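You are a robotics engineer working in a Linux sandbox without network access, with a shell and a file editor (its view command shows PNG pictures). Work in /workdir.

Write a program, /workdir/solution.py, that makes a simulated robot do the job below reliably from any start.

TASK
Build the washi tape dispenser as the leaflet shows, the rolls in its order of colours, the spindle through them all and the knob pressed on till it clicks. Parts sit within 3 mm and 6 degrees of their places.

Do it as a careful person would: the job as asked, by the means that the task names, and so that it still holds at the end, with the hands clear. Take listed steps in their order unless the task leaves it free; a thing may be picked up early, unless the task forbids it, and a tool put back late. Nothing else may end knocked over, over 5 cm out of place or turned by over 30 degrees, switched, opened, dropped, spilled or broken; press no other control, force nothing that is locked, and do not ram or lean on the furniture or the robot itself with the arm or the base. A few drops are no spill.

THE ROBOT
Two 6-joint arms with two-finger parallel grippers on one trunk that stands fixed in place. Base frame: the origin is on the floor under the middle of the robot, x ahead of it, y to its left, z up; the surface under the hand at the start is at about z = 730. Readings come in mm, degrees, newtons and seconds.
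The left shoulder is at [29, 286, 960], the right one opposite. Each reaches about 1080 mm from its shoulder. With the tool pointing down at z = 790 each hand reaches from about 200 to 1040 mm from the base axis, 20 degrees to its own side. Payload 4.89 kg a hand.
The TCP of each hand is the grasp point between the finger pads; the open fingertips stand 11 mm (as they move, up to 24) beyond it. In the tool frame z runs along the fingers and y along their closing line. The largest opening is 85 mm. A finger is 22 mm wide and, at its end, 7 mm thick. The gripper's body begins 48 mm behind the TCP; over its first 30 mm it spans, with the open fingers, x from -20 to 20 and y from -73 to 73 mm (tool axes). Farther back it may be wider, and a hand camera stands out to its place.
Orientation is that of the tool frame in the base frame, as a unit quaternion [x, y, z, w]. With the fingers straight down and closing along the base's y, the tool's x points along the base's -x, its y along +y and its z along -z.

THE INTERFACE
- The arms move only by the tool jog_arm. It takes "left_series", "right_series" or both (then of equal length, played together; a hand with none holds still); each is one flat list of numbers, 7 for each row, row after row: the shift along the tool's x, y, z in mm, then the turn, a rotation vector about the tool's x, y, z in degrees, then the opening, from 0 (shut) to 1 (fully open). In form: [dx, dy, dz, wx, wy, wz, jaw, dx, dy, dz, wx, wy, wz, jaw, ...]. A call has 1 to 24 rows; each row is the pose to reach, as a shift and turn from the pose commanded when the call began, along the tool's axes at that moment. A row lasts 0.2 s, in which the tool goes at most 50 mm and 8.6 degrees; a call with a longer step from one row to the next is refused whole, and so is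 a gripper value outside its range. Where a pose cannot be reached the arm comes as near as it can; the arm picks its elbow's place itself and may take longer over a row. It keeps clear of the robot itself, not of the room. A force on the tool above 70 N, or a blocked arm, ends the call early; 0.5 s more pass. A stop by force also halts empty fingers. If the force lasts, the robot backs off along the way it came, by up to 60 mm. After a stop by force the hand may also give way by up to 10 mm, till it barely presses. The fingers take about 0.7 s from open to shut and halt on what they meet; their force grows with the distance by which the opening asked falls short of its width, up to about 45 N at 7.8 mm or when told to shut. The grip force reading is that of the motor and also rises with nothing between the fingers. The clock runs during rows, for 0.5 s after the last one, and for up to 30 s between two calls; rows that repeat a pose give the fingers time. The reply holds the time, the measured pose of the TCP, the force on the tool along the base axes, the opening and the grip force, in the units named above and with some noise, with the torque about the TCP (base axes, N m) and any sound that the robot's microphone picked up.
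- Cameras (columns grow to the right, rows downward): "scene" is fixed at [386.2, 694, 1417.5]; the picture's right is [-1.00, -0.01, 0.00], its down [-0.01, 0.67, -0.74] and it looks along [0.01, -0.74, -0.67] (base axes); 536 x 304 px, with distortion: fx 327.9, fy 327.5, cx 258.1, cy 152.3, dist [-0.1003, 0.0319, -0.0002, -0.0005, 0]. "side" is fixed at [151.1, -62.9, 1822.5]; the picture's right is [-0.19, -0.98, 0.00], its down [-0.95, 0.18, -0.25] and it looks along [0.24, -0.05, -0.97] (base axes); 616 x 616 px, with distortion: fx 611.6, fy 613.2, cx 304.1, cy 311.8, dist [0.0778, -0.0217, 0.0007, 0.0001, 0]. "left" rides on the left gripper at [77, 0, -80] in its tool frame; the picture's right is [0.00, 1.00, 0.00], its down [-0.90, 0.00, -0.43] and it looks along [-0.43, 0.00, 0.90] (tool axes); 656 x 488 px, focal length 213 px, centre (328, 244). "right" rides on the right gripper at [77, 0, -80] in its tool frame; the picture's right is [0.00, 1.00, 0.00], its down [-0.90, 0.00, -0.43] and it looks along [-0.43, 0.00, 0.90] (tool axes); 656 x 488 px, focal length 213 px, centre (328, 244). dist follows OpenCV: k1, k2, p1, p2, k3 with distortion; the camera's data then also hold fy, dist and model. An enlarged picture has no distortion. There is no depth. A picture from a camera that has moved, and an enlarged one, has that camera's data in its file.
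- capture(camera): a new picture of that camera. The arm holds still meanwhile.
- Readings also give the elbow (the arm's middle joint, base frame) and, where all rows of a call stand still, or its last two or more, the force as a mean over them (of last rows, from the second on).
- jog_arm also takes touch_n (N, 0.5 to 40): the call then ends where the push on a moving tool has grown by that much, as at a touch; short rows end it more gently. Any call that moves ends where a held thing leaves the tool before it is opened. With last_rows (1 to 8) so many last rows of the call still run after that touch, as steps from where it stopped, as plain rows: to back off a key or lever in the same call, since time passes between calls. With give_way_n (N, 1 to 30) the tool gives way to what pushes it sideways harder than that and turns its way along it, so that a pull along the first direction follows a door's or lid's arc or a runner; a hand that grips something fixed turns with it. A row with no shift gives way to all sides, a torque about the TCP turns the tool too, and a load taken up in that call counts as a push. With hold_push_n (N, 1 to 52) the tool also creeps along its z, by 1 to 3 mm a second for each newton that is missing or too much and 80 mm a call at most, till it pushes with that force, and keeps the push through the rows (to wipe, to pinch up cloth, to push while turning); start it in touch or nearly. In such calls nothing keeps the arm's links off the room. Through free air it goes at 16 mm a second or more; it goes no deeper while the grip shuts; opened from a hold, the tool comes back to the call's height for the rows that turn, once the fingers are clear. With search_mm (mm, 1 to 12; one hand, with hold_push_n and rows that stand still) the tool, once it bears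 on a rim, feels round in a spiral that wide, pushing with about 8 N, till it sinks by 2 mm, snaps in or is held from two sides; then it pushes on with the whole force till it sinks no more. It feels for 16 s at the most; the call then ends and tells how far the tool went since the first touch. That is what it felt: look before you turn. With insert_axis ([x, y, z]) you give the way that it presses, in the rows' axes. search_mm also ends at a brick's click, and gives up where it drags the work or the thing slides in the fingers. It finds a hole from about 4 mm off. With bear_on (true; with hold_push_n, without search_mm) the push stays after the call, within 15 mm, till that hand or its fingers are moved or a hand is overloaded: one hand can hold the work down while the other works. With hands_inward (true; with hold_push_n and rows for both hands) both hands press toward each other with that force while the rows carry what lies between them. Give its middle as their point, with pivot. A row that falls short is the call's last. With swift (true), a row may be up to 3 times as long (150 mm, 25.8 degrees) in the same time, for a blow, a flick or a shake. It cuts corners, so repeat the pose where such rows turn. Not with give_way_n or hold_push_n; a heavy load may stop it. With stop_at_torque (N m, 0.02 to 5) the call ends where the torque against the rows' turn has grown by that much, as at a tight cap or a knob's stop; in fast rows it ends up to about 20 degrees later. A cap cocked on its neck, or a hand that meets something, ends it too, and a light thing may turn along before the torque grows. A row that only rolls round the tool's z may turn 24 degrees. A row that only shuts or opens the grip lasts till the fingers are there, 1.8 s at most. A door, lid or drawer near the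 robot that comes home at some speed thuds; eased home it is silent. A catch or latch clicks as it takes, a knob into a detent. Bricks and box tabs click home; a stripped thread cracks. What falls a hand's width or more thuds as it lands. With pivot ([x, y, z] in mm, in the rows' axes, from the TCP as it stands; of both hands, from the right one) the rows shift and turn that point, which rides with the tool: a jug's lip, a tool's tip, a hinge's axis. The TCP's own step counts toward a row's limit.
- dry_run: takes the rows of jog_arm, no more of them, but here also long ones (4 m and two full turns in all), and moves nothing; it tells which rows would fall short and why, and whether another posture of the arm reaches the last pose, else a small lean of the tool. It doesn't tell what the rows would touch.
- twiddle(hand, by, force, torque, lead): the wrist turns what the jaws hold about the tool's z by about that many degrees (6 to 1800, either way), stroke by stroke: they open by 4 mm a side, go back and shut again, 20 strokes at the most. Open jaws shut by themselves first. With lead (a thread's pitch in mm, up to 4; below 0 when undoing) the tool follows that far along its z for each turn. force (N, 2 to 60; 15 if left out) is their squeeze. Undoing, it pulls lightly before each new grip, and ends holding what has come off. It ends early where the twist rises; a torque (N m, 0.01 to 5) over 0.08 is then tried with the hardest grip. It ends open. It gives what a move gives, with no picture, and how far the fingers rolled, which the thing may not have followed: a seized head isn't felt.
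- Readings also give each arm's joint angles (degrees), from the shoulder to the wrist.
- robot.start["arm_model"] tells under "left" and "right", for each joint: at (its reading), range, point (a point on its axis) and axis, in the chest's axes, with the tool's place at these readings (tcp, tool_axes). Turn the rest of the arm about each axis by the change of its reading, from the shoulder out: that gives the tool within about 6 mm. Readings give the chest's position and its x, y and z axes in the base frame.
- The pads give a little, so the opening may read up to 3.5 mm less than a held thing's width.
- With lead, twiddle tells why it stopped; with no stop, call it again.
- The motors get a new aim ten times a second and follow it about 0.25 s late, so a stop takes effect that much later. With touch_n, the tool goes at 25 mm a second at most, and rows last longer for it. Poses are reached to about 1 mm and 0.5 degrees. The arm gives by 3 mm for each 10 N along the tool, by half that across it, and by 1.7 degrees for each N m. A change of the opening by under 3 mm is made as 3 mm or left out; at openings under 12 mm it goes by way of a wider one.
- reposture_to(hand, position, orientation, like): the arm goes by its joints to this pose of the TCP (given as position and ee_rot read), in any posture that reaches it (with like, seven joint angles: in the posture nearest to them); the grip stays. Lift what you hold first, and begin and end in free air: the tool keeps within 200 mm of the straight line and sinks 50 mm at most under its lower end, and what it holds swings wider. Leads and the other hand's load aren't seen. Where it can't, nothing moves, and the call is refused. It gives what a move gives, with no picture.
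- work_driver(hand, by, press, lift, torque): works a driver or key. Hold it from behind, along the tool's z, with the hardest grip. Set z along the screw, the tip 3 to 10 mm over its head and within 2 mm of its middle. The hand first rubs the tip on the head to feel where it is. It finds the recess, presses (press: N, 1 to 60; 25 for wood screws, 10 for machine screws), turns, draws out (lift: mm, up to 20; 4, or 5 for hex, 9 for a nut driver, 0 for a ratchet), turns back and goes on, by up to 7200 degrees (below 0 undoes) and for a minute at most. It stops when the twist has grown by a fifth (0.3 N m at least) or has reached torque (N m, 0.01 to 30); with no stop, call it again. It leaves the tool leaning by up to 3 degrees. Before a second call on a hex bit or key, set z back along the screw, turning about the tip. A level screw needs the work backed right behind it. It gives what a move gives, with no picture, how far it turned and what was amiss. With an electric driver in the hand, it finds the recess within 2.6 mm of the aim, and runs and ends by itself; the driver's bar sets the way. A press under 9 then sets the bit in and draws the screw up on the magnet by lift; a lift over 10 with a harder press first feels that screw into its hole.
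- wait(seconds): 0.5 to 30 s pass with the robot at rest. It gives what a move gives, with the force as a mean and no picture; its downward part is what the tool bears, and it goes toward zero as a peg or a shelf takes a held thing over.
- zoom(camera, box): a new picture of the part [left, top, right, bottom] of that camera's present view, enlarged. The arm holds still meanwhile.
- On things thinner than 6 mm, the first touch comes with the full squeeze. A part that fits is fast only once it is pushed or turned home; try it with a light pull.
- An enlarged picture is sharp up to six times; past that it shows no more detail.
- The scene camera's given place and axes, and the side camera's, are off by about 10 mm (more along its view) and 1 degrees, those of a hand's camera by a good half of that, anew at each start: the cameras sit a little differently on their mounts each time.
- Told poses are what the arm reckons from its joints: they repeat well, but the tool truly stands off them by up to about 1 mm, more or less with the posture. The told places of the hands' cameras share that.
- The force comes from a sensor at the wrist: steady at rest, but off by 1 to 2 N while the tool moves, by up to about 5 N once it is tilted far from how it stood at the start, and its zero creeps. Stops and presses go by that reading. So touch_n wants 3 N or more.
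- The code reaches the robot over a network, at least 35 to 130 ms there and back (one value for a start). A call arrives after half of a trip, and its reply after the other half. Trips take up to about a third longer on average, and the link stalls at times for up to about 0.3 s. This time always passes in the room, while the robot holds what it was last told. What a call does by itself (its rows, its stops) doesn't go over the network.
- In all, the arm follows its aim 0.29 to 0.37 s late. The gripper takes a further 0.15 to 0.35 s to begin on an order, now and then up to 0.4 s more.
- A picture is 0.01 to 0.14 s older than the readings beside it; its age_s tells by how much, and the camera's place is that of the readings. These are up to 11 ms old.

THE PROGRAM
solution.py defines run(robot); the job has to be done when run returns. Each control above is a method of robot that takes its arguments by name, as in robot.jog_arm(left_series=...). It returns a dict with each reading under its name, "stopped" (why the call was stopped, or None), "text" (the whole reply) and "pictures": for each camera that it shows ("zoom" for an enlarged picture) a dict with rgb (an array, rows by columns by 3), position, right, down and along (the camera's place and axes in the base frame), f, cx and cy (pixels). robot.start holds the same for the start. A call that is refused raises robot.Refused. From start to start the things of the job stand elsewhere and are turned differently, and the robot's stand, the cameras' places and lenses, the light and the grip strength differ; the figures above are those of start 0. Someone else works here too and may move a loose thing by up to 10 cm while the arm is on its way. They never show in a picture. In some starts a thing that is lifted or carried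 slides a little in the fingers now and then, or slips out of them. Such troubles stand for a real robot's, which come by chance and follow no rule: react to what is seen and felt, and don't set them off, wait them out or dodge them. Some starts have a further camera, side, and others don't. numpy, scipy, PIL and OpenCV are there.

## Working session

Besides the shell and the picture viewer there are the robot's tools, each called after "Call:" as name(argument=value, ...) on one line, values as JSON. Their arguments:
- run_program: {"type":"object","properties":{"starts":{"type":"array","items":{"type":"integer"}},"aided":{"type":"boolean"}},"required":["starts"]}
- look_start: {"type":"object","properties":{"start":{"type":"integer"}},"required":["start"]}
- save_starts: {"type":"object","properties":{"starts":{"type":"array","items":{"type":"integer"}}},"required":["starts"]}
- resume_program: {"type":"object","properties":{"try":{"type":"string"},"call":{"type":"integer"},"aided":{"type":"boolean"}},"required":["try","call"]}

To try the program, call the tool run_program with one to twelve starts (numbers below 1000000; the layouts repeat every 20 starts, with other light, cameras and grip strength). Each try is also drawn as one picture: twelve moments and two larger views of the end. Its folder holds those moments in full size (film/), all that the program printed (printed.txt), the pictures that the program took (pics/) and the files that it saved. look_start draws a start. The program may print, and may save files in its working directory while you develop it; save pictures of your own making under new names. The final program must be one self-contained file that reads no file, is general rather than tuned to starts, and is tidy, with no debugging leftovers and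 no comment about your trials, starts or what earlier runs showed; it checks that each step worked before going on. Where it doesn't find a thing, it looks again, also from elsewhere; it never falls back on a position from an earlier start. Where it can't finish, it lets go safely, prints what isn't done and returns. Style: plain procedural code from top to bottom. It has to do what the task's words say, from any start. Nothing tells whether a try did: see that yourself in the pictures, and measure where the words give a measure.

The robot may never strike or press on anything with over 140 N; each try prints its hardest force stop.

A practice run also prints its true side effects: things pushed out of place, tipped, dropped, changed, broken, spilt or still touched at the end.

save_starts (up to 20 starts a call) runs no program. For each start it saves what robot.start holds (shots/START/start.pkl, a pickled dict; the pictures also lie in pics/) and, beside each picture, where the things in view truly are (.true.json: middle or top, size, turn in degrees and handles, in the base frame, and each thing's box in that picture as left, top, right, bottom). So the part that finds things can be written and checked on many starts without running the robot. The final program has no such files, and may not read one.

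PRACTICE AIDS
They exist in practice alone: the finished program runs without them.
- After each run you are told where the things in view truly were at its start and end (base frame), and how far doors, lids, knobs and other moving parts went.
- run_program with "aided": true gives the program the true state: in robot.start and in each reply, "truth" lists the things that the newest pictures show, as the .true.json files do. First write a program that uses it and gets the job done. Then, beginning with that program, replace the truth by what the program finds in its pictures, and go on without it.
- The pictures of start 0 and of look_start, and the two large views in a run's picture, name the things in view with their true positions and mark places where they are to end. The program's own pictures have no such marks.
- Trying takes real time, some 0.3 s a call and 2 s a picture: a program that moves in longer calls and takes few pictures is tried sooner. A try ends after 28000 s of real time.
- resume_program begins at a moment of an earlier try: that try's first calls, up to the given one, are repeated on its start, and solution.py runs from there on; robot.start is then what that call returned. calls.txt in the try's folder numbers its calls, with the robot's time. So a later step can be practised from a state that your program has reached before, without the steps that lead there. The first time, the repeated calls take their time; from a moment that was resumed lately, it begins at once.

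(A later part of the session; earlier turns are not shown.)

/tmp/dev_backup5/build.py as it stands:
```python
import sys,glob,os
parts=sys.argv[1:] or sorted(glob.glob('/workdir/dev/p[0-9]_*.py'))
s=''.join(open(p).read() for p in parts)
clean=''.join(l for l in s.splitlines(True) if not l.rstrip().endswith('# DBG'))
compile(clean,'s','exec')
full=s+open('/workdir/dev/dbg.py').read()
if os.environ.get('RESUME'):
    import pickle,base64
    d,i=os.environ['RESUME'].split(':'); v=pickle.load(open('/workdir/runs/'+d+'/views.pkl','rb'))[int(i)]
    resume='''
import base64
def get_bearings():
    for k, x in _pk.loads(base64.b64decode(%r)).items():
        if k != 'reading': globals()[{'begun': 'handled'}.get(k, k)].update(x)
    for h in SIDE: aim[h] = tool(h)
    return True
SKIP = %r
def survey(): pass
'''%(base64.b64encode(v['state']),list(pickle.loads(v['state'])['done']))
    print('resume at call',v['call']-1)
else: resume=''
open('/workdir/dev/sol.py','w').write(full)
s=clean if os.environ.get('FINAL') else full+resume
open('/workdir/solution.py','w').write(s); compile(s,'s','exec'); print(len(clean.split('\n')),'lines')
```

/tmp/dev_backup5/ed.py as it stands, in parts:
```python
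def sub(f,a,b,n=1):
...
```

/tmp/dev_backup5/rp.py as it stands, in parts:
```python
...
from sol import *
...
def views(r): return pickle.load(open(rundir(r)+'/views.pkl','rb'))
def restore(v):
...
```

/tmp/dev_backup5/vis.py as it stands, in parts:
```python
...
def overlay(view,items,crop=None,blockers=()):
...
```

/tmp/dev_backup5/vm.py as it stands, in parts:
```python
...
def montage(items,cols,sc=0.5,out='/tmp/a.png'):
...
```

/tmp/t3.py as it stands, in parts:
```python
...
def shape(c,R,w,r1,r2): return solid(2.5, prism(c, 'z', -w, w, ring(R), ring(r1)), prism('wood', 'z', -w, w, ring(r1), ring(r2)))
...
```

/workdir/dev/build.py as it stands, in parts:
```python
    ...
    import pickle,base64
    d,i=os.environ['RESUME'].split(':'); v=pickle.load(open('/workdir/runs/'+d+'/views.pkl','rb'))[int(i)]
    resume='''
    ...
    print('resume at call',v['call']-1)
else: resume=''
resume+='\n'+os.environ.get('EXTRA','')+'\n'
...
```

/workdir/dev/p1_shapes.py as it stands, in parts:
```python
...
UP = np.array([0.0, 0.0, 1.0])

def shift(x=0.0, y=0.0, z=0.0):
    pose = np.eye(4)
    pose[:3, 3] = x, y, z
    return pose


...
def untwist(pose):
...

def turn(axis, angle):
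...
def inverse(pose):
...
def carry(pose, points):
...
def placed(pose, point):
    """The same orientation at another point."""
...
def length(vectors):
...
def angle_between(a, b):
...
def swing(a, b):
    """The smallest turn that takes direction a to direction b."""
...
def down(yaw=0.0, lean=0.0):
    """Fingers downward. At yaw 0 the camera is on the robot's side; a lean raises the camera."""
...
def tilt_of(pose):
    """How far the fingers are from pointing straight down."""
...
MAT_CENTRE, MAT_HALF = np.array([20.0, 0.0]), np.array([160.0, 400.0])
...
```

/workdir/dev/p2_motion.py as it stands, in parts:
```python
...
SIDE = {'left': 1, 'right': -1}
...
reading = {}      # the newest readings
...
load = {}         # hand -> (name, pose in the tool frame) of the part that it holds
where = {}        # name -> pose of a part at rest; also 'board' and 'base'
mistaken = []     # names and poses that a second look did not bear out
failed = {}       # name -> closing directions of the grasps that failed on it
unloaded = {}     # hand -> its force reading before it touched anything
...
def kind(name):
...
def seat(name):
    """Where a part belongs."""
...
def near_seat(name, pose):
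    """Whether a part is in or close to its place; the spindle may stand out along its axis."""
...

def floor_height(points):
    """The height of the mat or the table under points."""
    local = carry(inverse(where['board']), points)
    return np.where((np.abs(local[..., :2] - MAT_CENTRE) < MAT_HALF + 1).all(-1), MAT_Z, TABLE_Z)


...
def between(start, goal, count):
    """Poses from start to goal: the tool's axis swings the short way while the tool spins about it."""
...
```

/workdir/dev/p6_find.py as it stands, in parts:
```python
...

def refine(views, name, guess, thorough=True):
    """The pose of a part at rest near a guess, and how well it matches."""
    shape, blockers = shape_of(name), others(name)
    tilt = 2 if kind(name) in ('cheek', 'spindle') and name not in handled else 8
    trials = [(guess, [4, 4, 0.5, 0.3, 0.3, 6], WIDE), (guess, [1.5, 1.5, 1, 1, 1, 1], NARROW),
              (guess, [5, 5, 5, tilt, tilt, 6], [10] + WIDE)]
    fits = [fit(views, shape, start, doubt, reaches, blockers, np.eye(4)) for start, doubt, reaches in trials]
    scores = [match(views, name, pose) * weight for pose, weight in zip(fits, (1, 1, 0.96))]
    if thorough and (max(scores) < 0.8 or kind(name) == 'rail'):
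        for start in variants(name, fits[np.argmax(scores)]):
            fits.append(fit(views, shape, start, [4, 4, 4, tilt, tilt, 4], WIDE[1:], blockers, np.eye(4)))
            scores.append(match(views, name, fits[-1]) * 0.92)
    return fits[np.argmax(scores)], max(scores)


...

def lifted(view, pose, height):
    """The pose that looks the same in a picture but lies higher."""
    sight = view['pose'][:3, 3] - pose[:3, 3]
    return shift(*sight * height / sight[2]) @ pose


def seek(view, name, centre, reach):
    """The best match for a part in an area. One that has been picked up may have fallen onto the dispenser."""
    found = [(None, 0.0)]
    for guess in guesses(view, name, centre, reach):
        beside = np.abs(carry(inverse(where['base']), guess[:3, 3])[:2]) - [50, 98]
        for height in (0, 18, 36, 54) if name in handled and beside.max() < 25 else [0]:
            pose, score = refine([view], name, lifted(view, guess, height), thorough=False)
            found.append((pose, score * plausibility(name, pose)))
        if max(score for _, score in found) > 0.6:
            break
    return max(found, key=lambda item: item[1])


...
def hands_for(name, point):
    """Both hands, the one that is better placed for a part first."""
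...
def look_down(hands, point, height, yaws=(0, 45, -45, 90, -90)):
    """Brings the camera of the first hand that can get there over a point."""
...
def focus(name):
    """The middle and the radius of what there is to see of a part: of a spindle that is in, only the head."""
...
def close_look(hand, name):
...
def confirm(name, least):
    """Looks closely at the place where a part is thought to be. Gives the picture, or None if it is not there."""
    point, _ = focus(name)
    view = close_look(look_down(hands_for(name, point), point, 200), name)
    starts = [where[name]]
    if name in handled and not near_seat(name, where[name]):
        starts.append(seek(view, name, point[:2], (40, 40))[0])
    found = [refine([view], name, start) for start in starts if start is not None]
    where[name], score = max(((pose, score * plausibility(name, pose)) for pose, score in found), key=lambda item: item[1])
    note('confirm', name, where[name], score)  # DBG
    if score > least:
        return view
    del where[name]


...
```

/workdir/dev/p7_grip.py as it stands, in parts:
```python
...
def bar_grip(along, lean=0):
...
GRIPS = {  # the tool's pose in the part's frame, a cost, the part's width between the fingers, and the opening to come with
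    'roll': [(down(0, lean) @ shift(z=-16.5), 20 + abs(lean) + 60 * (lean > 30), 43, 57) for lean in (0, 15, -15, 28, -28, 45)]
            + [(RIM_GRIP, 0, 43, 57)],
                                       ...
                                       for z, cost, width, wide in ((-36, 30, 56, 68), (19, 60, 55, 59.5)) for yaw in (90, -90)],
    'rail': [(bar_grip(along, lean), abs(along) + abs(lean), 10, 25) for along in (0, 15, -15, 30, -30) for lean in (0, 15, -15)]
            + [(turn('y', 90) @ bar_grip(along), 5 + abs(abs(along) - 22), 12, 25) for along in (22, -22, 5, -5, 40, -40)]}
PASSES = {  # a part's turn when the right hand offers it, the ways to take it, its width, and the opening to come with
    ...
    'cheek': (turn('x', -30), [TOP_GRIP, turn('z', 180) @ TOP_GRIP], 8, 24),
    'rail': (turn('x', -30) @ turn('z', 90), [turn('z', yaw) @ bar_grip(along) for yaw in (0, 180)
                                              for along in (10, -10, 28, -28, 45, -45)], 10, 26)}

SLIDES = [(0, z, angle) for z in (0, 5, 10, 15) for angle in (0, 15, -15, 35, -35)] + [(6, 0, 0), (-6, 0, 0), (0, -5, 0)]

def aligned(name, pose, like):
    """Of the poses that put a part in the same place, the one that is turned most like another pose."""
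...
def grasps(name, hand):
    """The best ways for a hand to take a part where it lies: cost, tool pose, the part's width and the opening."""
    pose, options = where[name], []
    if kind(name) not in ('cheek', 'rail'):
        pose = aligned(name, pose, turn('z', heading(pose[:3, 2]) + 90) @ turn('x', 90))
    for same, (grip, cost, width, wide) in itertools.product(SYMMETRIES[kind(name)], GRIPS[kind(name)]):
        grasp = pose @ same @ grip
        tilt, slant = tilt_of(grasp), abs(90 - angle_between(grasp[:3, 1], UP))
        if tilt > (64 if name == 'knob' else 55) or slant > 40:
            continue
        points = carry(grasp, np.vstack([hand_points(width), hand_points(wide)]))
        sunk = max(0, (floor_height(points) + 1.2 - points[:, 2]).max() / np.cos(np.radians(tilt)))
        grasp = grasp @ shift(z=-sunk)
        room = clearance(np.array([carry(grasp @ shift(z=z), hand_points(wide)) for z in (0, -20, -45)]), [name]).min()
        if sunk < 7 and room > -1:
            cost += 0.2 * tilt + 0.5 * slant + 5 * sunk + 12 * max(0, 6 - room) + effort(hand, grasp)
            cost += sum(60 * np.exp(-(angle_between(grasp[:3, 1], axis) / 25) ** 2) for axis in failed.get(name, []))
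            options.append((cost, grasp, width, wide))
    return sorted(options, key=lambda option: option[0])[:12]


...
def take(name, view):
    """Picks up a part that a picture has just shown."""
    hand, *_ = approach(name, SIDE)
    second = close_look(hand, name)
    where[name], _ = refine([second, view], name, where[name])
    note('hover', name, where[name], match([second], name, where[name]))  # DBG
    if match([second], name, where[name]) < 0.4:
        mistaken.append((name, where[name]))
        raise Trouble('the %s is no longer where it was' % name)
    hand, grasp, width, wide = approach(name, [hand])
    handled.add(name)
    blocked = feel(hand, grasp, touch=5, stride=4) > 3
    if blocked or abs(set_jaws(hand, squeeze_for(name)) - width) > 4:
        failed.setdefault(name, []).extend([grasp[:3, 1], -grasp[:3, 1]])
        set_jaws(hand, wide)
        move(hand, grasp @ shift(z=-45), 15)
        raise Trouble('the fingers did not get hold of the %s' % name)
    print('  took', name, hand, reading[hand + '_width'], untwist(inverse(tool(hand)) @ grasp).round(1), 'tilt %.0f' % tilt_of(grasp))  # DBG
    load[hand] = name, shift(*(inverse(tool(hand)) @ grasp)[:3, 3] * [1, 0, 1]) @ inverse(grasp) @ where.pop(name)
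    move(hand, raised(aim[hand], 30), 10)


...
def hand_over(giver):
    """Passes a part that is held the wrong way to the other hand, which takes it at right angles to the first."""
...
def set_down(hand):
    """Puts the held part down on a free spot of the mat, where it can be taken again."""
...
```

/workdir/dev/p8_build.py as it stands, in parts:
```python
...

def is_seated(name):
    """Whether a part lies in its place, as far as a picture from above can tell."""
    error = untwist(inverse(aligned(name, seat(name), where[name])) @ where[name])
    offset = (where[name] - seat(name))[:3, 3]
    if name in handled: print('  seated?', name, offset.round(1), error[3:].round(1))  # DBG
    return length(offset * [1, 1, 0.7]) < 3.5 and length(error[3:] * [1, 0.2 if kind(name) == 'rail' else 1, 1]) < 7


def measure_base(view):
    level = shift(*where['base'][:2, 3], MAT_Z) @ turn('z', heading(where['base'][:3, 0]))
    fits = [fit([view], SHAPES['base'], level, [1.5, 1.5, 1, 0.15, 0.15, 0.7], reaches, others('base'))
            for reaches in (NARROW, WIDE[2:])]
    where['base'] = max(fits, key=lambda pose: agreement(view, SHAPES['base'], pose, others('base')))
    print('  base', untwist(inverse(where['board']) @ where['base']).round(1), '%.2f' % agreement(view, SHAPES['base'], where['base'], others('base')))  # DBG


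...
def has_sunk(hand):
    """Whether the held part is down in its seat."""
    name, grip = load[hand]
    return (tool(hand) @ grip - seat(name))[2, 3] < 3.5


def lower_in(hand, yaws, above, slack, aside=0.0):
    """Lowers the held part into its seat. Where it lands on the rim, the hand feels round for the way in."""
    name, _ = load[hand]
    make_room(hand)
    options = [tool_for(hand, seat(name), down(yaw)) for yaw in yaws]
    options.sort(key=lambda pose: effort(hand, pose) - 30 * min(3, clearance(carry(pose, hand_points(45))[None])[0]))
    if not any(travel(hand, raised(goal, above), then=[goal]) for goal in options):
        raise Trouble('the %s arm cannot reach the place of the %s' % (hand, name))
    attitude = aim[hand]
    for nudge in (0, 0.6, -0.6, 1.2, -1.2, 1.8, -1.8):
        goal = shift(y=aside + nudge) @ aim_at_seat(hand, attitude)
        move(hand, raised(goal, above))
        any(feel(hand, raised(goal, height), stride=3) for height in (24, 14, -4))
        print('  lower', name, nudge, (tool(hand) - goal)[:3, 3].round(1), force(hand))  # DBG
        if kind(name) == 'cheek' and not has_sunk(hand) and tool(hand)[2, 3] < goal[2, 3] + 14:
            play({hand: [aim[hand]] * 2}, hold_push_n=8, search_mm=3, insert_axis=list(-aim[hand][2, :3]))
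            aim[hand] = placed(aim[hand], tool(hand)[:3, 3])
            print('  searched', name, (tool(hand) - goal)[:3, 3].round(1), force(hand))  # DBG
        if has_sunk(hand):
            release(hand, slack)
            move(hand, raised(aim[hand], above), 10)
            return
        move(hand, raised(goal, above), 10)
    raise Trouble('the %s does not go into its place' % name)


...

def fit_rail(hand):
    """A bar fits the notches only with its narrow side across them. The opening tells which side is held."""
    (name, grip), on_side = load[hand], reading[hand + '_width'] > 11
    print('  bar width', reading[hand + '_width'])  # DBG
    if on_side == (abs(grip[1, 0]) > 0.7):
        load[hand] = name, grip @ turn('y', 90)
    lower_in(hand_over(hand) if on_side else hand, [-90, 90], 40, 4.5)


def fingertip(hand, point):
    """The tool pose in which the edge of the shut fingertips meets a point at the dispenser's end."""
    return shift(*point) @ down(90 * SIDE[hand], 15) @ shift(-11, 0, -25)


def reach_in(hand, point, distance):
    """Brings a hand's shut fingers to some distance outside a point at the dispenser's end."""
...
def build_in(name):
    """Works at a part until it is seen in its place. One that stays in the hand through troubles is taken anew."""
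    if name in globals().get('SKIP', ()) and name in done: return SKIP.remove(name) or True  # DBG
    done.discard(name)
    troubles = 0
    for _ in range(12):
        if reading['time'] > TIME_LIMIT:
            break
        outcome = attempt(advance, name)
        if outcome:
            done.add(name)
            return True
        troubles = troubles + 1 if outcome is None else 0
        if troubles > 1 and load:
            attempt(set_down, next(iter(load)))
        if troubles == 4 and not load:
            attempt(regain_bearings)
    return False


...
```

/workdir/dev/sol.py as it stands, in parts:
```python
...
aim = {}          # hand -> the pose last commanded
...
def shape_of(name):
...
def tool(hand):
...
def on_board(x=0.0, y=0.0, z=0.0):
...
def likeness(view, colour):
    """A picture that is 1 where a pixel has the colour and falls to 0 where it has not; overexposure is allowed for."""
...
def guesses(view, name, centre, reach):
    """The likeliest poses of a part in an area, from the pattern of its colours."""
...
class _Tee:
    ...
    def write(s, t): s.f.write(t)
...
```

View /tmp/a.png

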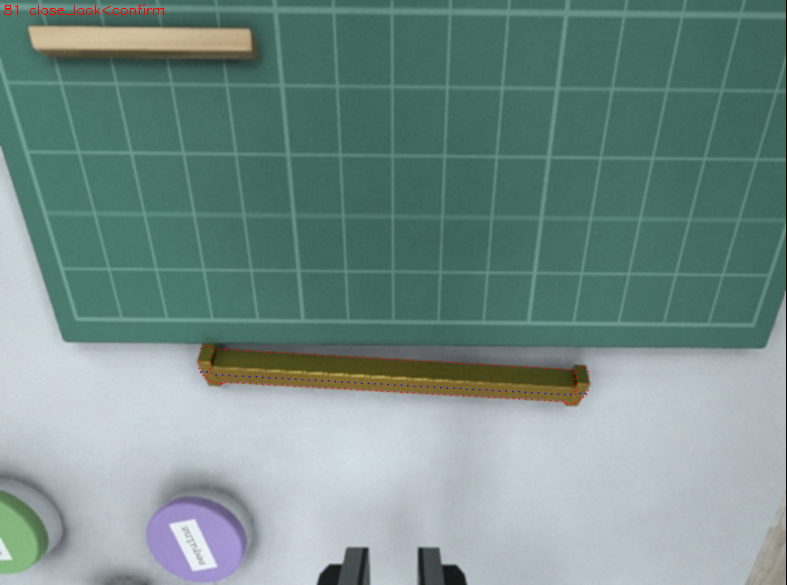

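```bash
cd /workdir; grep -h "bar width" runs/02*/trace.txt runs/019*/trace.txt | sort | uniq -c; for d in runs/020* runs/021*; do echo $d; grep -E "lower (rail|bar)|seated\? (rail|bar)|held (rail|bar)" $d/trace.txt | cut -c1-130; done | tail -120
```

```text
     14   bar width 10.0
     11   bar width 10.1
      1   bar width 10.4
      3   bar width 12.0
     14   bar width 9.9
  seated? bar [ 0.5 -0.4 -0.1] [-0.  -0.1  0.2]
runs/020_start30
  held rail 0.91 [-0.   0.6  0.1] [-0.5  0.2 22.4] [ 0.2  0.  22.6]
  lower rail 0 [ 0.3 -0.1 -0.9] [ 0.2 -0.4  1.6]
  seated? rail [ 0.  -0.2 -0.8] [0.2 0.1 0.1]
  held bar 0.83 [ 0.  -0.5  0.1] [ 0.4  0.2 22.1] [-0.2  0.  21.5]
  lower bar 0 [ 0.6  0.4 -1.5] [ 0.6 -0.1 -0.4]
  seated? bar [ 0.3 -0.  -1.5] [-0.   0.1 -0. ]
runs/020_start31
  held rail 0.87 [ 0.   0.5 -0. ] [ 1.4  0.1 20.6] [ 1.   0.  20.9]
  lower rail 0 [ 0.5 -0.5 -0.6] [ 0.2 -0.4 -0.4]
  seated? rail [-0.1 -0.8 -0.7] [-0.1  0.1 -0.2]
  held bar 0.73 [-0.  -0.2  0. ] [ 0.  -0.  23.1] [-0.2  0.  22.9]
  lower bar 0 [ 0.5 -0.1 -2.5] [0.2 0.  2.2]
  seated? bar [ 0.5  0.1 -1.2] [-1.3 -0.2  0.1]
runs/020_start32
  held rail 0.81 [-0.   1.9 -0.2] [-0.1 -0.5 21.1] [ 0.   0.  21.2]
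  lower rail 0 [ 0.2  0.3 -0.8] [-1.7  0.4  1.9]
  seated? rail [-0.2 -0.3 -0.8] [-0.1  0.  -0.2]
  held bar 0.78 [-0.  -1.1 -0.2] [ 0.1 -0.2 22.3] [-0.   0.  21.6]
  lower bar 0 [0.1 0.  1.2] [-1.3  0.5  0.5]
  seated? bar [-0.2 -0.4 -0.3] [0.1 0.2 0.1]
runs/020_start34
  held rail 0.85 [ 0.  -0.   0.1] [ 0.  -0.  22.2] [ 0.2 -0.  22. ]
  lower rail 0 [-0.3  0.1 -0.4] [-0.7 -0.5  2. ]
  seated? rail [-0.5  0.4 -0.5] [0.2 0.  0. ]
  held bar 0.81 [-0.   0.8  0.1] [-1.2 -0.2 21.8] [-0.3 -0.  21.1]
  lower bar 0 [ 0.3 -0.1 -1.1] [-1.  -0.2  0.2]
  seated? bar [ 0.5  0.2 -1.1] [-0.1  0.2  0.1]
runs/020_start35
  held rail 0.79 [0.  1.2 0.2] [ 0.9  0.4 20.9] [-0.3  0.  21.9]
  lower rail 0 [ 0.3  0.1 -3.1] [0.3 0.1 1.4]
  seated? rail [ 0.8  0.3 -1.4] [0.7 0.1 0.1]
  held bar 0.80 [0.  0.4 0.2] [-0.9  0.  21.6] [-0.1 -0.  21.5]
  lower bar 0 [ 0.3 -0.2 -2. ] [ 0.5  0.1 -0.2]
  seated? bar [ 1.1 -0.  -1.9] [-0.5 -0.3  0.1]
  seated? rail [ 2.1 -0.7 -1.6] [0.2 6.1 0.1]
runs/020_start37
  held rail 0.93 [-0.1  0.1  0.2] [15.1 -0.3 24.6] [14.3  0.  25.2]
  lower rail 0 [ 0.1  0.  -1. ] [ 0.5 -0.2  0.5]
  seated? rail [ 1.  -0.4 -1.2] [ 0.4 -6.1 -0. ]
  held bar 0.92 [-0.  -1.1 -0. ] [16.3 -0.1 22.1] [15.3  0.  21.8]
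  lower bar 0 [ 0.2 -0.2 -0.1] [0.3 0.2 0.3]
  seated? bar [ 0.5 -0.6 -0.2] [-0.3 -0.   0. ]
runs/020_start39
  held rail 0.73 [-0.1  0.7  0. ] [ 0.7 -0.5 21. ] [ 0.5  0.  21.3]
  lower rail 0 [ 0.2 -0.2 -1.2] [0.7 0.8 0.5]
  seated? rail [-0.2 -1.  -1.2] [-0.1  0.1  0.1]
  held bar 0.96 [-0.   0.4  0.2] [-0.7 -0.4 22.2] [ 0.   0.  21.5]
  lower bar 0 [ 0.4 -0.  -1.3] [0.4 1.  0.3]
  seated? bar [ 0.7  0.2 -1.3] [ 0.3  0.1 -0.2]
runs/021_start1
  seated? rail [-11.9 189.8 -49.3] [-0.8 11.1 -5.2]
  held rail 0.80 [-0.1  2.5  0.1] [-16.3  -0.1  23.4] [-14.6   0.   24.7]
  lower rail 0 [ 0.3 -0.2 -1.1] [0.9 0.2 1. ]
  seated? rail [-0.2  0.2 -1.2] [ 0.3 -0.1 -0.1]
  held bar 0.83 [-0.  -0.2 -0.2] [30.1  0.  22.3] [30.2  0.  21.1]
  lower bar 0 [-0.2  0.3 -0. ] [-0.3 -0.1  0.5]
  seated? bar [-0.1  0.6 -0.1] [ 0.3 -0.3 -0. ]
runs/021_start10
  held rail 0.88 [-0.1  1.1  0.3] [14.8  0.4 24.9] [14.6  0.  25.1]
  lower rail 0 [ 0.2  0.6 -1.1] [-0.4  1.3  3.3]
  seated? rail [ 0.2  0.4 -1.1] [-0.2  0.  -0.2]
  held bar 0.67 [ 0.1 -0.8  0.3] [ 1.7  0.7 28. ] [-0.7  0.  21.5]
  lower bar 0 [ 0.  -0.1  2.7] [0.7 0.3 2.1]
  seated? bar [-0.4 -0.2  2.7] [ 0.3 -0.3  0.2]
runs/021_start11
  held rail 0.79 [-0.  -0.4  0. ] [-0.5 -0.1 20.8] [ 0.1 -0.  21.1]
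  lower rail 0 [ 0.6 -0.1 -0.6] [ 0.3 -1.1 -0.1]
  seated? rail [ 0.4 -0.1 -0.6] [0.  0.  0.4]
  held bar 0.86 [-0.  -0.6 -0.3] [ 0.2 -0.1 21.8] [ 0.1  0.  22.3]
  lower bar 0 [-0.1 -0.4 -0.8] [-0.6  0.5 -0.5]
  seated? bar [-0.3 -0.3 -0.7] [-0.1 -0.2  0.1]
runs/021_start13
  held rail 0.68 [ 0.   0.6 -0. ] [28.9  0.4 21.1] [29.9 -0.  21.8]
  lower rail 0 [ 0.5  0.2 -2.1] [-0.8  0.   3.5]
  seated? rail [ 0.2 -0.5 -2.3] [-0.3  0.  -0.2]
  seated? bar [ 96.7 118.9 -48.4] [ 0.  -0.  21.6]
  held bar 0.86 [ 0.  -0.7 -0.1] [14.9  0.4 22.7] [14.4  0.  21.5]
  lower bar 0 [ 0.3 -0.  -0.9] [-0.3  0.1  0.3]
  seated? bar [ 0.6  0.3 -0.9] [ 0.  -0.  -0.2]
runs/021_start2
  held rail 0.78 [0.  1.1 0.1] [-0.5  0.3 21.3] [ 0.4  0.  21.4]
  lower rail 0 [-0.1 -0.4 -2.8] [0.4 0.3 3.8]
  seated? rail [-0.3 -0.4 -1.4] [-0.8 -0.3  0.1]
runs/021_start3
  held rail 0.86 [-0.   1.1  0. ] [ 0.2 -0.3 20.9] [ 0.1  0.  21.6]
  lower rail 0 [-0.2  0.1 -1.2] [-0.7  0.1 -0.2]
  seated? rail [ 0.6 -0.1 -1.1] [ 0.1  0.1 -0.4]
  held bar 0.50 [-0.1 28.8 -0.3] [ 1.  -0.2 19.8] [-0.2  0.  21.3]
  seated? bar [-1.8 53.9  6.8] [ 5.6  1.6 -2.4]
  seated? bar [-1.4 52.4  2.9] [10.7  4.  -0.7]
  seated? bar [ 2.9 53.6 -2.9] [ 16.9 -18.9  -1.7]
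  seated? bar [ 0.8 55.9 -6. ] [16.5  5.8  2. ]
  seated? bar [ 0.9 55.6 -6. ] [16.5  5.8  2.1]
  seated? bar [ 0.9 55.7 -6. ] [16.5  5.8  2.1]
  seated? bar [ 1.1 55.8 -6. ] [16.5  5.8  2. ]
  seated? bar [ 0.8 56.  -6. ] [16.5  5.8  2. ]
  seated? bar [ 0.7 56.  -6. ] [16.4  5.8  2. ]
  seated? bar [ 0.7 55.9 -6. ] [16.4  5.8  1.9]
  seated? bar [ 0.9 55.8 -6. ] [16.4  5.8  1.9]
runs/021_start4
  held rail 0.76 [ 0.   0.7 -0.1] [-0.7  0.2 21.4] [-0.4 -0.  21.3]
  lower rail 0 [ 0.  -0.1 -1.2] [-0.2  0.4  0.6]
  seated? rail [-0.4 -0.4 -1.1] [-0.1 -0.3 -0.3]
  seated? bar [ 87.4 294.4 -48.2] [0.1 0.  4.7]
  seated? bar [ 92.  240.3 -48.3] [0.  0.  4.7]
  held bar 0.70 [ 0.  -1.1 -0.1] [-0.3  0.3 23.2] [-0.  -0.  22.3]
  lower bar 0 [ 0.9 -0.6  7. ] [-0.4  0.  -0.7]
  held bar 0.42 [ 0.  -1.9  0.1] [ 0.1  0.4 24. ] [-0.3  0.3 23.2]
  lower bar 0.6 [ 0.2 -0.  -2.4] [-0.3  0.4  0.3]
  seated? bar [ 0.4  0.2 -2.4] [0.1 0.  0.1]
runs/021_start9
  held rail 0.80 [0.1 0.9 0. ] [-0.4  0.4 19.1] [-0.3 -0.  21.2]
  lower rail 0 [ 0.4  0.1 -1.4] [0.9 0.4 1.1]
  seated? rail [ 0.8 -0.1 -1.3] [ 1.3 -3.1  0.2]
  seated? bar [ -7.4 295.5 -48.7] [-0.1  0.1 61.7]
  held bar 0.83 [ 0.  -1.   0.1] [ 0.4  0.2 22.4] [ 0.1  0.  21.5]
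  lower bar 0 [ 0.5 -0.3 -0.8] [1.1 0.4 0. ]
  seated? bar [ 0.5 -1.  -0.8] [ 0.  -0.1  0.1]
```

```bash
cd /workdir; cat dev/ed.py; grep -hE "lower (left|right) cheek|searched" runs/02*/trace.txt | sed 's/\[/ /g; s/\]/ /g' | awk '{ if ($1=="searched") print "S",$6; else print "L",$7}' | sort | uniq -c | tr '\n' ';'; echo; grep -hE "lower (pink|orange|yellow|green|teal|blue|purple)" runs/02*/trace.txt | sed 's/\[/ /g; s/\]/ /g' | awk '{print $6}' | sort -n | uniq -c | tr '\n' ';'
```

```text
def sub(f,a,b,n=1):
    f='/workdir/dev/'+f; s=open(f).read(); assert a in s,(f,a); open(f,'w').write(s.replace(a,b,n))
def between(f,a,b,new):
    f='/workdir/dev/'+f; s=open(f).read(); i=s.index(a); j=s.index(b,i) if b else len(s); open(f,'w').write(s[:i]+new+s[j:])
      5 L -0.;      4 L -0.1;      1 L -0.2;      1 L -0.3;      4 L 0.;      5 L 0.1;      1 L 0.2;      3 L 0.4;      1 L 11.7;      1 L 8.3;      1 L 8.5;      1 L 8.7;      1 L 9.;      1 L 9.1;      1 L 9.2;      1 S -0.1;      1 S -0.4;      2 S 0.2;      1 S 0.4;      1 S 0.9;      1 S 1.;
      2 -2.9;      1 -2.7;      3 -2.5;      2 -2.4;      1 -2.3;      5 -2.2;      7 -2.1;     12 -2.;     13 -1.9;     12 -1.8;     13 -1.7;     17 -1.6;      4 -1.5;     10 -1.4;      7 -1.3;      2 -1.2;      1 -0.9;      1 4.8;      2 5.2;      2 5.3;      3 5.4;      1 5.5;      2 5.6;      6 5.7;      7 5.8;      4 5.9;      4 6.;      2 6.1;      1 6.2;      3 6.3;      1 6.4;      2 6.5;
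```

```bash
cd /workdir; for r in 020 021; do grep -hE "lower (pink|orange|yellow|green|teal|blue|purple)" runs/$r*/trace.txt | sed 's/\[/ /g; s/\]/ /g' | awk '{k=($6>3)?"hi":"ok"; c[$3" "k]++} END {for (x in c) printf "%s=%d; ", x, c[x]; print ""}'; done
cat > /tmp/x.py <<'E'
from ed import *
sub('p7_grip.py','''    'rail': [(bar_grip(along, lean), abs(along) + abs(lean), 10, 25) for along in (0, 15, -15, 30, -30) for lean in (0, 15, -15)]
            + [(turn('y', 90) @ bar_grip(along), 5 + abs(abs(along) - 22), 12, 25) for along in (22, -22, 5, -5, 40, -40)]}''',
'''    'rail': [(bar_grip(along, lean), abs(along) + abs(lean), 10, 25) for along in either_way(0, 15, 30, 48, 68) for lean in either_way(0, 15)]
            + [(turn('y', 90) @ bar_grip(along), 5 + abs(abs(along) - 22), 12, 25) for along in either_way(5, 22, 40, 68)]
            + [(turn('y', roll) @ bar_grip(along), 60 + abs(along), 12, 26)
               for roll in either_way(18, 36, 54, 72) for along in either_way(0, 35, 65)]}''')
sub('p7_grip.py',"for lean in (0, 15, -15, 28, -28, 45)]","for lean in either_way(0, 15, 28) + [45]]")
sub('p7_grip.py',"""[turn('z', yaw) @ bar_grip(along) for yaw in (0, 180)
                                              for along in (10, -10, 28, -28, 45, -45)], 10, 26)}""","""
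             [turn('z', yaw) @ bar_grip(along) for yaw in (0, 180) for along in either_way(10, 28, 45)], 10, 26)}""")
sub('p7_grip.py',"turn('z', 90), \n","turn('z', 90),\n")
sub('p7_grip.py',"for angle in (0, 15, -15, 35, -35)]","for angle in either_way(0, 15, 35)]")
sub('p1_shapes.py','''def shift(x=0.0''','''def either_way(*sizes):
    """Each size with both signs."""
    return [sign * size for size in sizes for sign in ((1, -1) if size else (1,))]


def shift(x=0.0''')
sub('p7_grip.py',"""            cost += sum(60 * np.exp(-(angle_between(grasp[:3, 1], axis) / 25) ** 2) for axis in failed.get(name, []))
""","""            for other in failed.get(name, []):
                apart = np.r_[np.cross(grasp[:3, 1], other[:3, 1]) / 0.42, (grasp - other)[:3, 3] / 40]
                cost += 60 * np.exp(-apart @ apart)
""")
sub('p7_grip.py',"failed.setdefault(name, []).extend([grasp[:3, 1], -grasp[:3, 1]])","failed.setdefault(name, []).append(grasp)")
sub('p1_shapes.py' if 'closing directions' in open('p1_shapes.py').read() else 'p2_motion.py',"# name -> closing directions of the grasps that failed on it","# name -> tool poses of the grasps that failed on it")
between('p8_build.py','def fit_rail(','def fingertip(','''def fit_rail(hand):
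    """A bar fits the notches only with its narrow side across them. The opening tells which side is held."""
    (name, grip), width = load[hand], reading[hand + '_width']
    print('  bar width', reading[hand + '_width'])  # DBG
    if width > 12.6 or abs(grip[0, 3]) > 56:
        return set_down(hand)
    across = grip[:3, 2 if width > 11 else 0]
    load[hand] = name, placed(swing(across, [0, np.copysign(1, across[1]), 0]) @ grip, grip[:3, 3])
    if width > 11:
        hand_over(hand)
    else:
        lower_in(hand, [-90, 90], 40, 4.5, step=1.0)


''')
sub('p8_build.py',"def lower_in(hand, yaws, above, slack, aside=0.0):","def lower_in(hand, yaws, above, slack, aside=0.0, step=0.6):")
sub('p8_build.py',"for nudge in (0, 0.6, -0.6, 1.2, -1.2, 1.8, -1.8):","for nudge in either_way(0, step, 2 * step, 3 * step):")
sub('p8_build.py',"seat(name))[2, 3] < 3.5","seat(name))[2, 3] < 2.5")
sub('p8_build.py',"for _ in range(12):\n        if reading['time']","for _ in range(14):\n        if reading['time']")
between('p8_build.py','def is_seated(','def measure_base(','''def is_seated(name):
    """Whether a part lies in its place, as far as a picture can tell. A bar is judged by both its ends."""
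    pose = aligned(name, where[name], seat(name))
    marks = [[0, y, 0] for y in ((-80, 80) if kind(name) == 'rail' else (0,))]
    offsets, turned = carry(pose, marks) - carry(seat(name), marks), untwist(inverse(seat(name)) @ pose)[3:]
    if name in handled: print('  seated?', name, offsets.round(1).tolist(), turned.round(1))  # DBG
    return length(offsets * [1, 1, 0.7]).max() < 3.5 and length(turned * [1, 0.2 if kind(name) == 'rail' else 1, 1]) < 7


''')
sub('p6_find.py','''    """Looks closely at the place where a part is thought to be. Gives the picture, or None if it is not there."""
    point, _ = focus(name)
    view = close_look(look_down(hands_for(name, point), point, 200), name)
''','''    """Looks closely at the place where a part is thought to be. Gives the picture, or None if it is not there.

    A bar in its notches is seen aslant, which shows whether both ends are down.
    """
    point, _ = focus(name)
    if kind(name) == 'rail' and near_seat(name, where[name]):
        hand = look_down(hands_for(name, point), point + [110 if point[0] < 480 else -110, 0, 0], 180, [90, -90])
    else:
        hand = look_down(hands_for(name, point), point, 200)
    view = close_look(hand, name)
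''')
sub('p6_find.py','''    return fits[np.argmax(scores)], max(scores)
''','''    pose = fits[np.argmax(scores)]
    points = carry(pose, shape['edges'][:, 0])
    buried = (floor_height(points, -3) - 1 - points[:, 2]).max()
    return lifted(views[0], pose, max(0, buried)), max(scores)
''')
s=open('p6_find.py').read(); i=s.index('def lifted('); j=s.index('def seek('); blk=s[i:j]; s=s[:i]+s[j:]; s=s.replace('def refine(',blk+'def refine('); open('p6_find.py','w').write(s)
sub('p2_motion.py' if 'def floor_height' in open('p2_motion.py').read() else 'p1_shapes.py','''def floor_height(points):
    """The height of the mat or the table under points."""''','''def floor_height(points, margin=1):
    """The height of the mat or the table under points, with the mat taken as wider by a margin."""''')
sub('p2_motion.py' if 'def floor_height' in open('p2_motion.py').read() else 'p1_shapes.py',"< MAT_HALF + 1)","< MAT_HALF + margin)")
E
cd dev; PYTHONPATH=. python3 /tmp/x.py && cd .. && python3 dev/build.py && cat > /tmp/t.py <<'E'
import sys,time; sys.path.insert(0,'/workdir/dev')
from rp import *
for run,name,idx in (('021_start2','bar',(81,95,97,103)),('021_start3','bar',None)):
    V=views('/workdir/runs/'+run)
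    for i in idx or [len(V)-1]:
        v=restore(V[i]); sol.failed.clear()
        p,s=refine([v],name,sol.where[name]); sol.where[name]=p
        print(run,i,p[:3,3].round(1),round(s,2),'tilt',round(angle_between(p[:3,2],UP)))
        for h in SIDE:
            t=time.time(); g=grasps(name,h)
            print('  ',h,'%.1fs'%(time.time()-t),[(round(c),G[:3,3].round().tolist(),round(tilt_of(G)),w) for c,G,w,_ in g[:3]])
E
python3 /tmp/t.py
```

```text
-0.6 hi=1; 0.6 ok=1; 0 hi=19; 1.2 hi=1; 0.6 hi=18; -0.6 ok=17; -1.2 ok=1; 0 ok=37; 
0 hi=1; 0.6 hi=1; -0.6 ok=1; 0 ok=55; 
1630 lines
021_start2 81 [543.6 443.1 739.6] 0.74 tilt 59
   left 0.1s [(75, [544.0, 445.0, 762.0], 5, 12), (89, [544.0, 452.0, 760.0], 23, 12), (106, [509.0, 447.0, 761.0], 5, 12)]
   right 0.1s [(204, [479.0, 440.0, 766.0], 13, 12), (206, [509.0, 438.0, 766.0], 13, 12), (210, [479.0, 440.0, 766.0], 13, 12)]
021_start2 95 [543.6 446.5 736.3] 0.49 tilt 1
   left 0.2s [(27, [544.0, 447.0, 763.0], 1, 10), (41, [529.0, 447.0, 763.0], 1, 10), (43, [559.0, 446.0, 763.0], 1, 10)]
   right 0.2s [(264, [522.0, 448.0, 763.0], 14, 10), (268, [522.0, 448.0, 763.0], 14, 10), (283, [507.0, 449.0, 763.0], 14, 10)]
021_start2 97 [540.4 443.4 740.7] 0.52 tilt 34
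   left 0.2s [(65, [540.0, 444.0, 763.0], 2, 12), (75, [540.0, 451.0, 761.0], 20, 12), (97, [575.0, 442.0, 763.0], 2, 12)]
   right 0.2s [(173, [539.0, 436.0, 767.0], 16, 12), (183, [539.0, 436.0, 767.0], 16, 12), (254, [574.0, 434.0, 767.0], 16, 12)]
021_start2 103 [540.2 443.6 740.7] 0.58 tilt 34
   left 0.2s [(65, [540.0, 444.0, 763.0], 3, 12), (75, [540.0, 451.0, 761.0], 20, 12), (97, [575.0, 443.0, 763.0], 3, 12)]
   right 0.2s [(174, [539.0, 436.0, 767.0], 16, 12), (184, [539.0, 436.0, 767.0], 16, 12), (255, [574.0, 435.0, 767.0], 16, 12)]
021_start3 132 [ 333.9 -114.3  786. ] 0.76 tilt 17
   left 0.2s [(71, [335.0, -69.0, 821.0], 6, 10), (73, [335.0, -74.0, 820.0], 17, 10), (78, [335.0, -55.0, 826.0], 17, 10)]
   right 0.2s [(69, [335.0, -69.0, 821.0], 6, 10), (72, [335.0, -74.0, 820.0], 17, 10), (76, [335.0, -55.0, 826.0], 17, 10)]
```

```bash
cd /workdir
python3 - <<'E'
s=open('dev/build.py').read()
i=s.index("    d,i=os.environ"); j=s.index("else: resume=''")
s=s[:i]+'''    S={}
    for item in os.environ['RESUME'].split(','):
        d,i=item.split(':'); v=pickle.load(open('/workdir/runs/'+d+'/views.pkl','rb'))[int(i)]
        S[pickle.loads(v['state'])['reading']['time']]=base64.b64encode(v['state']); print(d,'resume at call',v['call']-1)
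    resume=\'\'\'
import base64
SKIP, STATES = [], %r
def get_bearings():
    globals()['get_bearings'] = _bearings
    for k, x in _pk.loads(base64.b64decode(STATES[min(STATES, key=lambda t: abs(t - reading['time']))])).items():
        if k != 'reading': globals()[k].update(x)
    SKIP.extend(done)
    for h in SIDE: aim[h] = tool(h)
    return True
def survey(): pass
\'\'\'%S
    resume='\\n_bearings = get_bearings'+resume
'''+s[j:]
open('dev/build.py','w').write(s)
E
python3 dev/rp.py /workdir/runs/021_start10 | tr ' ' '\n' | tail -6 | tr '\n' ' '; echo; tail -8 runs/021_start10/trace.txt | cut -c1-160; grep -n "confirm bar\|DROP" runs/021_start3/trace.txt | head -5 | cut -c1-160; grep "bar" runs/021_start3/trace.txt | head -14 | cut -c1-160
```

```text
80:confirm 81:confirm 82:take 83:aim_at_seat 84:confirm 85:attempt 
  held bar 0.67 [ 0.1 -0.8  0.3] [ 1.7  0.7 28. ] [-0.7  0.  21.5]
  base [ 0.   0.5  0.  -0.   0.  -0.2] 0.61
  lower bar 0 [ 0.  -0.1  2.7] [0.7 0.3 2.1]
  confirm bar 0.64 [330.9  30.5 794.7] tilt 0 [-0.1  2.5 -1.3] t751 v84 c515
  seated? bar [-0.4 -0.2  2.7] [ 0.3 -0.3  0.2]
  review {'spindle': 0.72, 'knob': 0.96, 'rail': 0.99, 'bar': 0.99}
The dispenser is built.
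end 756.2
39:DROP right cheek [370.6, 51.2, 810.2] c110
103:DROP teal [425.3, -299.3, 848.2] c365
129:DROP purple [259.5, -225.7, 774.8] c456
157:DROP knob [236.9, -95.2, 786.9] c550
187:  confirm bar 0.41 [398.1 205.6 744. ] tilt 0 [ 55.1 -18.4  -0. ] t912 v106 c615
  survey bar 0.4 [398. 205. 744.]
  bar width 9.9
  confirm bar 0.41 [398.1 205.6 744. ] tilt 0 [ 55.1 -18.4  -0. ] t912 v106 c615
  hover bar 0.42 [398.6 205.4 744. ] tilt 0 [ 55.6 -18.6  -0. ] t915 v107 c618
  took bar left 9.9 [-0.2  0.2 -0.2  0.3 -0.1 -0.1] tilt 0
  bar width 9.9
  held bar 0.50 [-0.1 28.8 -0.3] [ 1.  -0.2 19.8] [-0.2  0.  21.3]
DROP bar [333.3, -165.9, 852.6] c629
931 s: the bar slipped out of the fingers
  confirm bar 0.55 [ 331.  -115.   798.8] tilt 6 [-2.  -1.  11.8] t935 v109 c632
  seated? bar [-1.8 53.9  6.8] [ 5.6  1.6 -2.4]
  hover bar 0.42 [ 331.7 -116.6  794.9] tilt 11 [-1.3 -2.6  7.9] t942 v110 c635
950 s: the fingers did not get hold of the bar
  confirm bar 0.61 [ 331.5 -116.6  794.9] tilt 11 [-1.5 -2.6  7.9] t952 v111 c643
```

```bash
cd /workdir; python3 dev/rp.py /workdir/runs/021_start3 106 107 108 109
```

```text
(no output)
```

View /tmp/a.png

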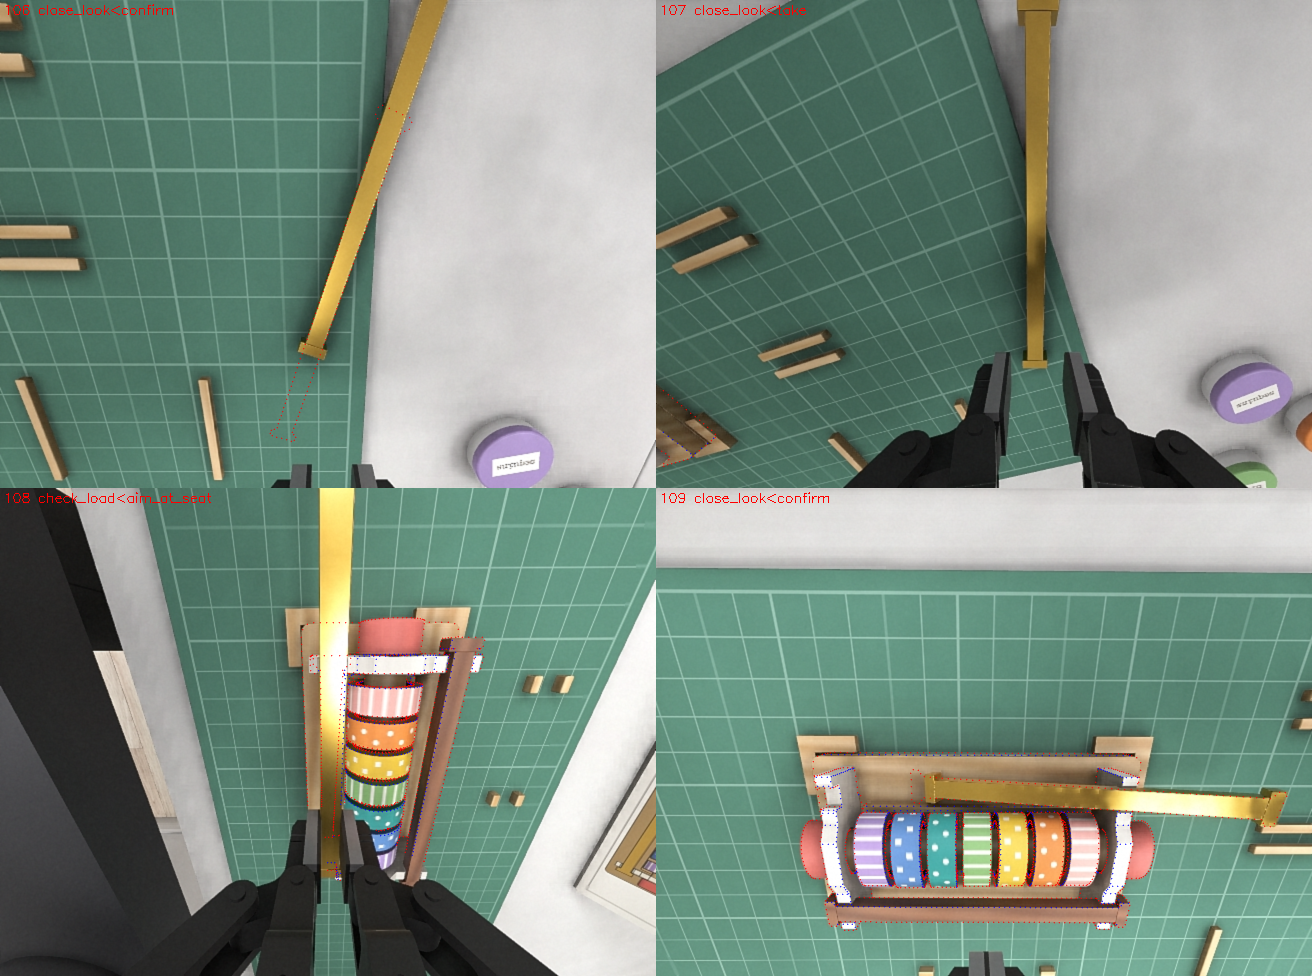

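```bash
cd /workdir; python3 dev/rp.py /workdir/runs/021_start3 | cut -c1-400; cat > /tmp/t.py <<'E'
import sys,time; sys.path.insert(0,'/workdir/dev')
from rp import *
V=views('/workdir/runs/021_start3')
idx=[i for i,v in enumerate(V) if 'survey' in v['tag']]
it=[]
for i,y in zip(idx,(270,0,-270)):
    v=restore(V[i])
    g=guesses(v,'bar',on_board(20,y)[:2],(220,230))
    print(i,[(p[:3,3].round().tolist(),round(refine([v],'bar',p,False)[1],2)) for p in g])
    if y==270:
        it.append(('%d'%i,overlay(v,[(shape_of('bar'),p) for p in g],blockers=[])))
        it.append(('l',np.repeat((likeness(v,'gold')*255).astype('u1')[...,None],3,2)))
montage(it,2,1.2)
E
python3 /tmp/t.py
```

```text
0:attempt 1:attempt 2:get_bearings 3:get_bearings 4:get_bearings 5:get_bearings 6:get_bearings 7:get_bearings 8:get_bearings 9:get_bearings 10:attempt 11:attempt 12:attempt 13:confirm 14:take 15:aim_at_seat 16:confirm 17:confirm 18:advance 19:confirm 20:confirm 21:advance 22:confirm 23:take 24:confirm 25:take 26:confirm 27:take 28:regain_bearings 29:regain_bearings 30:get_bearings 31:get_bearings 
10 [([344.0, 222.0, 744.0], np.float64(0.39)), ([398.0, 206.0, 744.0], np.float64(0.4)), ([494.0, -132.0, 744.0], np.float64(0.36))]
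11 [([494.0, -160.0, 744.0], np.float64(0.48)), ([644.0, -256.0, 736.0], np.float64(0.29)), ([500.0, -256.0, 744.0], np.float64(0.31))]
12 [([492.0, -210.0, 744.0], np.float64(0.3)), ([492.0, -146.0, 744.0], np.float64(0.47)), ([398.0, -186.0, 744.0], np.float64(0.32))]
```

View /tmp/a.png

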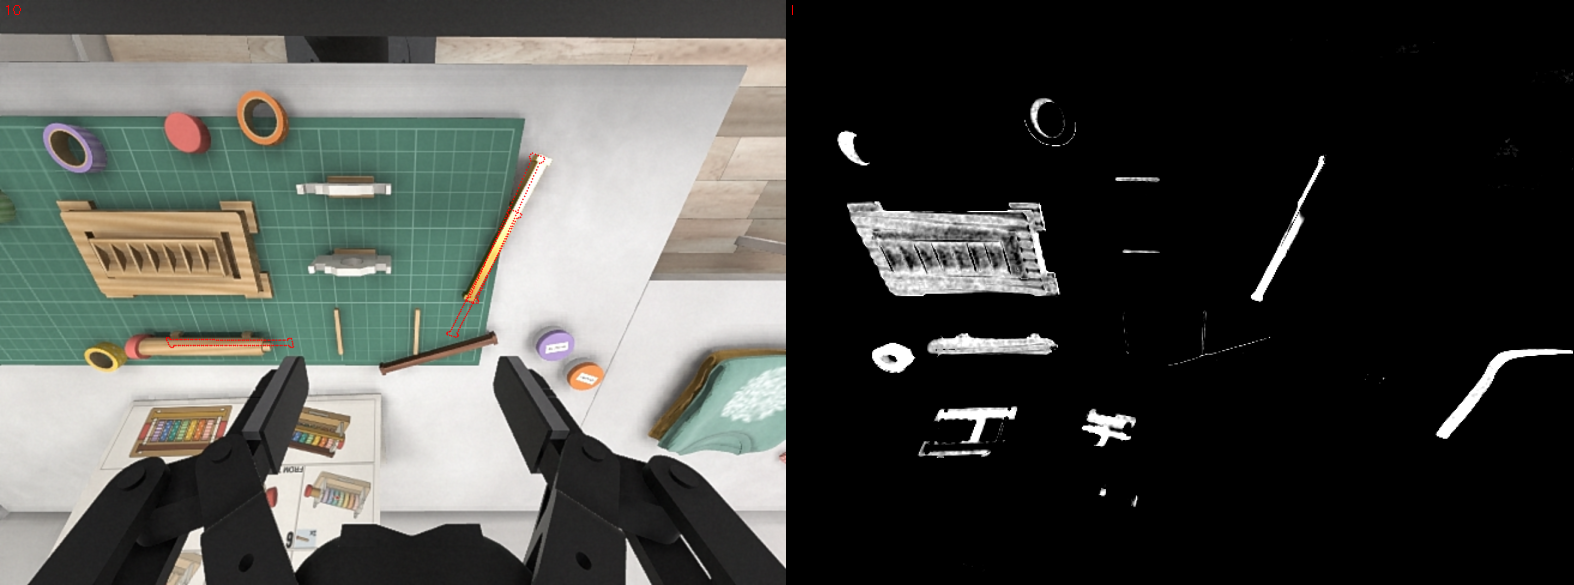

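```bash
cd /workdir; for k in "survey bar" "confirm bar" "hover bar" "held bar" "survey rail" "confirm rail" "hover rail" "confirm spindle" "hover spindle" "confirm knob" "hover knob"; do echo -n "$k: "; for d in runs/018* runs/019* runs/02*; do grep -m1 "$k" $d/trace.txt | awk '{print $3}'; done | sort -n | tr '\n' ' '; echo; done
```

```text
survey bar: 0.4 0.6 0.62 0.63 0.65 0.81 0.82 0.82 0.82 0.83 0.83 0.83 0.84 0.85 0.86 0.86 0.86 0.87 0.88 0.88 0.88 0.89 0.89 0.9 0.9 0.92 0.92 0.94 0.94 0.94 0.95 0.95 
confirm bar: 0.41 0.56 0.56 0.60 0.61 0.62 0.67 0.68 0.70 0.72 0.74 0.76 0.78 0.86 0.86 0.87 0.89 0.90 0.90 0.92 0.92 0.93 0.94 0.95 
hover bar: 0.36 0.42 0.54 0.58 0.58 0.59 0.65 0.73 0.78 0.78 0.82 0.83 0.83 0.86 0.87 0.87 0.87 0.91 0.91 0.92 0.92 0.93 0.93 0.94 
held bar: 0.50 0.67 0.67 0.70 0.73 0.74 0.74 0.75 0.77 0.78 0.78 0.80 0.81 0.83 0.83 0.83 0.86 0.86 0.87 0.92 0.92 0.93 0.96 
survey rail: 0.27 0.28 0.29 0.29 0.38 0.39 0.43 0.45 0.46 0.47 0.49 0.5 0.5 0.5 0.5 0.5 0.52 0.54 0.54 0.54 0.56 0.56 0.57 0.58 0.58 0.63 0.68 0.81 0.81 0.81 0.84 0.84 
confirm rail: 0.68 0.75 0.76 0.77 0.77 0.77 0.78 0.78 0.79 0.79 0.80 0.81 0.82 0.83 0.83 0.83 0.84 0.84 0.86 0.86 0.87 0.87 0.87 0.87 0.88 0.88 
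hover rail: 0.69 0.74 0.79 0.81 0.81 0.82 0.83 0.84 0.84 0.84 0.84 0.85 0.85 0.86 0.86 0.87 0.87 0.87 0.88 0.88 0.90 0.90 0.91 0.91 0.95 0.95 
confirm spindle: 0.74 0.76 0.77 0.79 0.81 0.81 0.82 0.82 0.82 0.82 0.82 0.83 0.83 0.83 0.83 0.83 0.83 0.83 0.83 0.83 0.84 0.84 0.85 0.85 0.86 0.86 0.86 0.89 0.89 
hover spindle: 0.64 0.65 0.67 0.70 0.71 0.73 0.73 0.74 0.75 0.76 0.77 0.78 0.80 0.80 0.81 0.81 0.82 0.82 0.82 0.82 0.82 0.83 0.83 0.83 0.83 0.85 0.85 0.85 0.89 
confirm knob: 0.89 0.90 0.95 0.95 0.95 0.95 0.95 0.95 0.96 0.96 0.96 0.96 0.96 0.96 0.96 0.96 0.96 0.97 0.97 0.97 0.97 0.97 0.97 0.97 0.98 0.98 0.98 0.98 
hover knob: 0.72 0.77 0.81 0.82 0.83 0.83 0.83 0.84 0.84 0.86 0.86 0.86 0.86 0.87 0.87 0.87 0.88 0.88 0.88 0.88 0.89 0.90 0.90 0.91 0.91 0.92 0.92 0.93 
```

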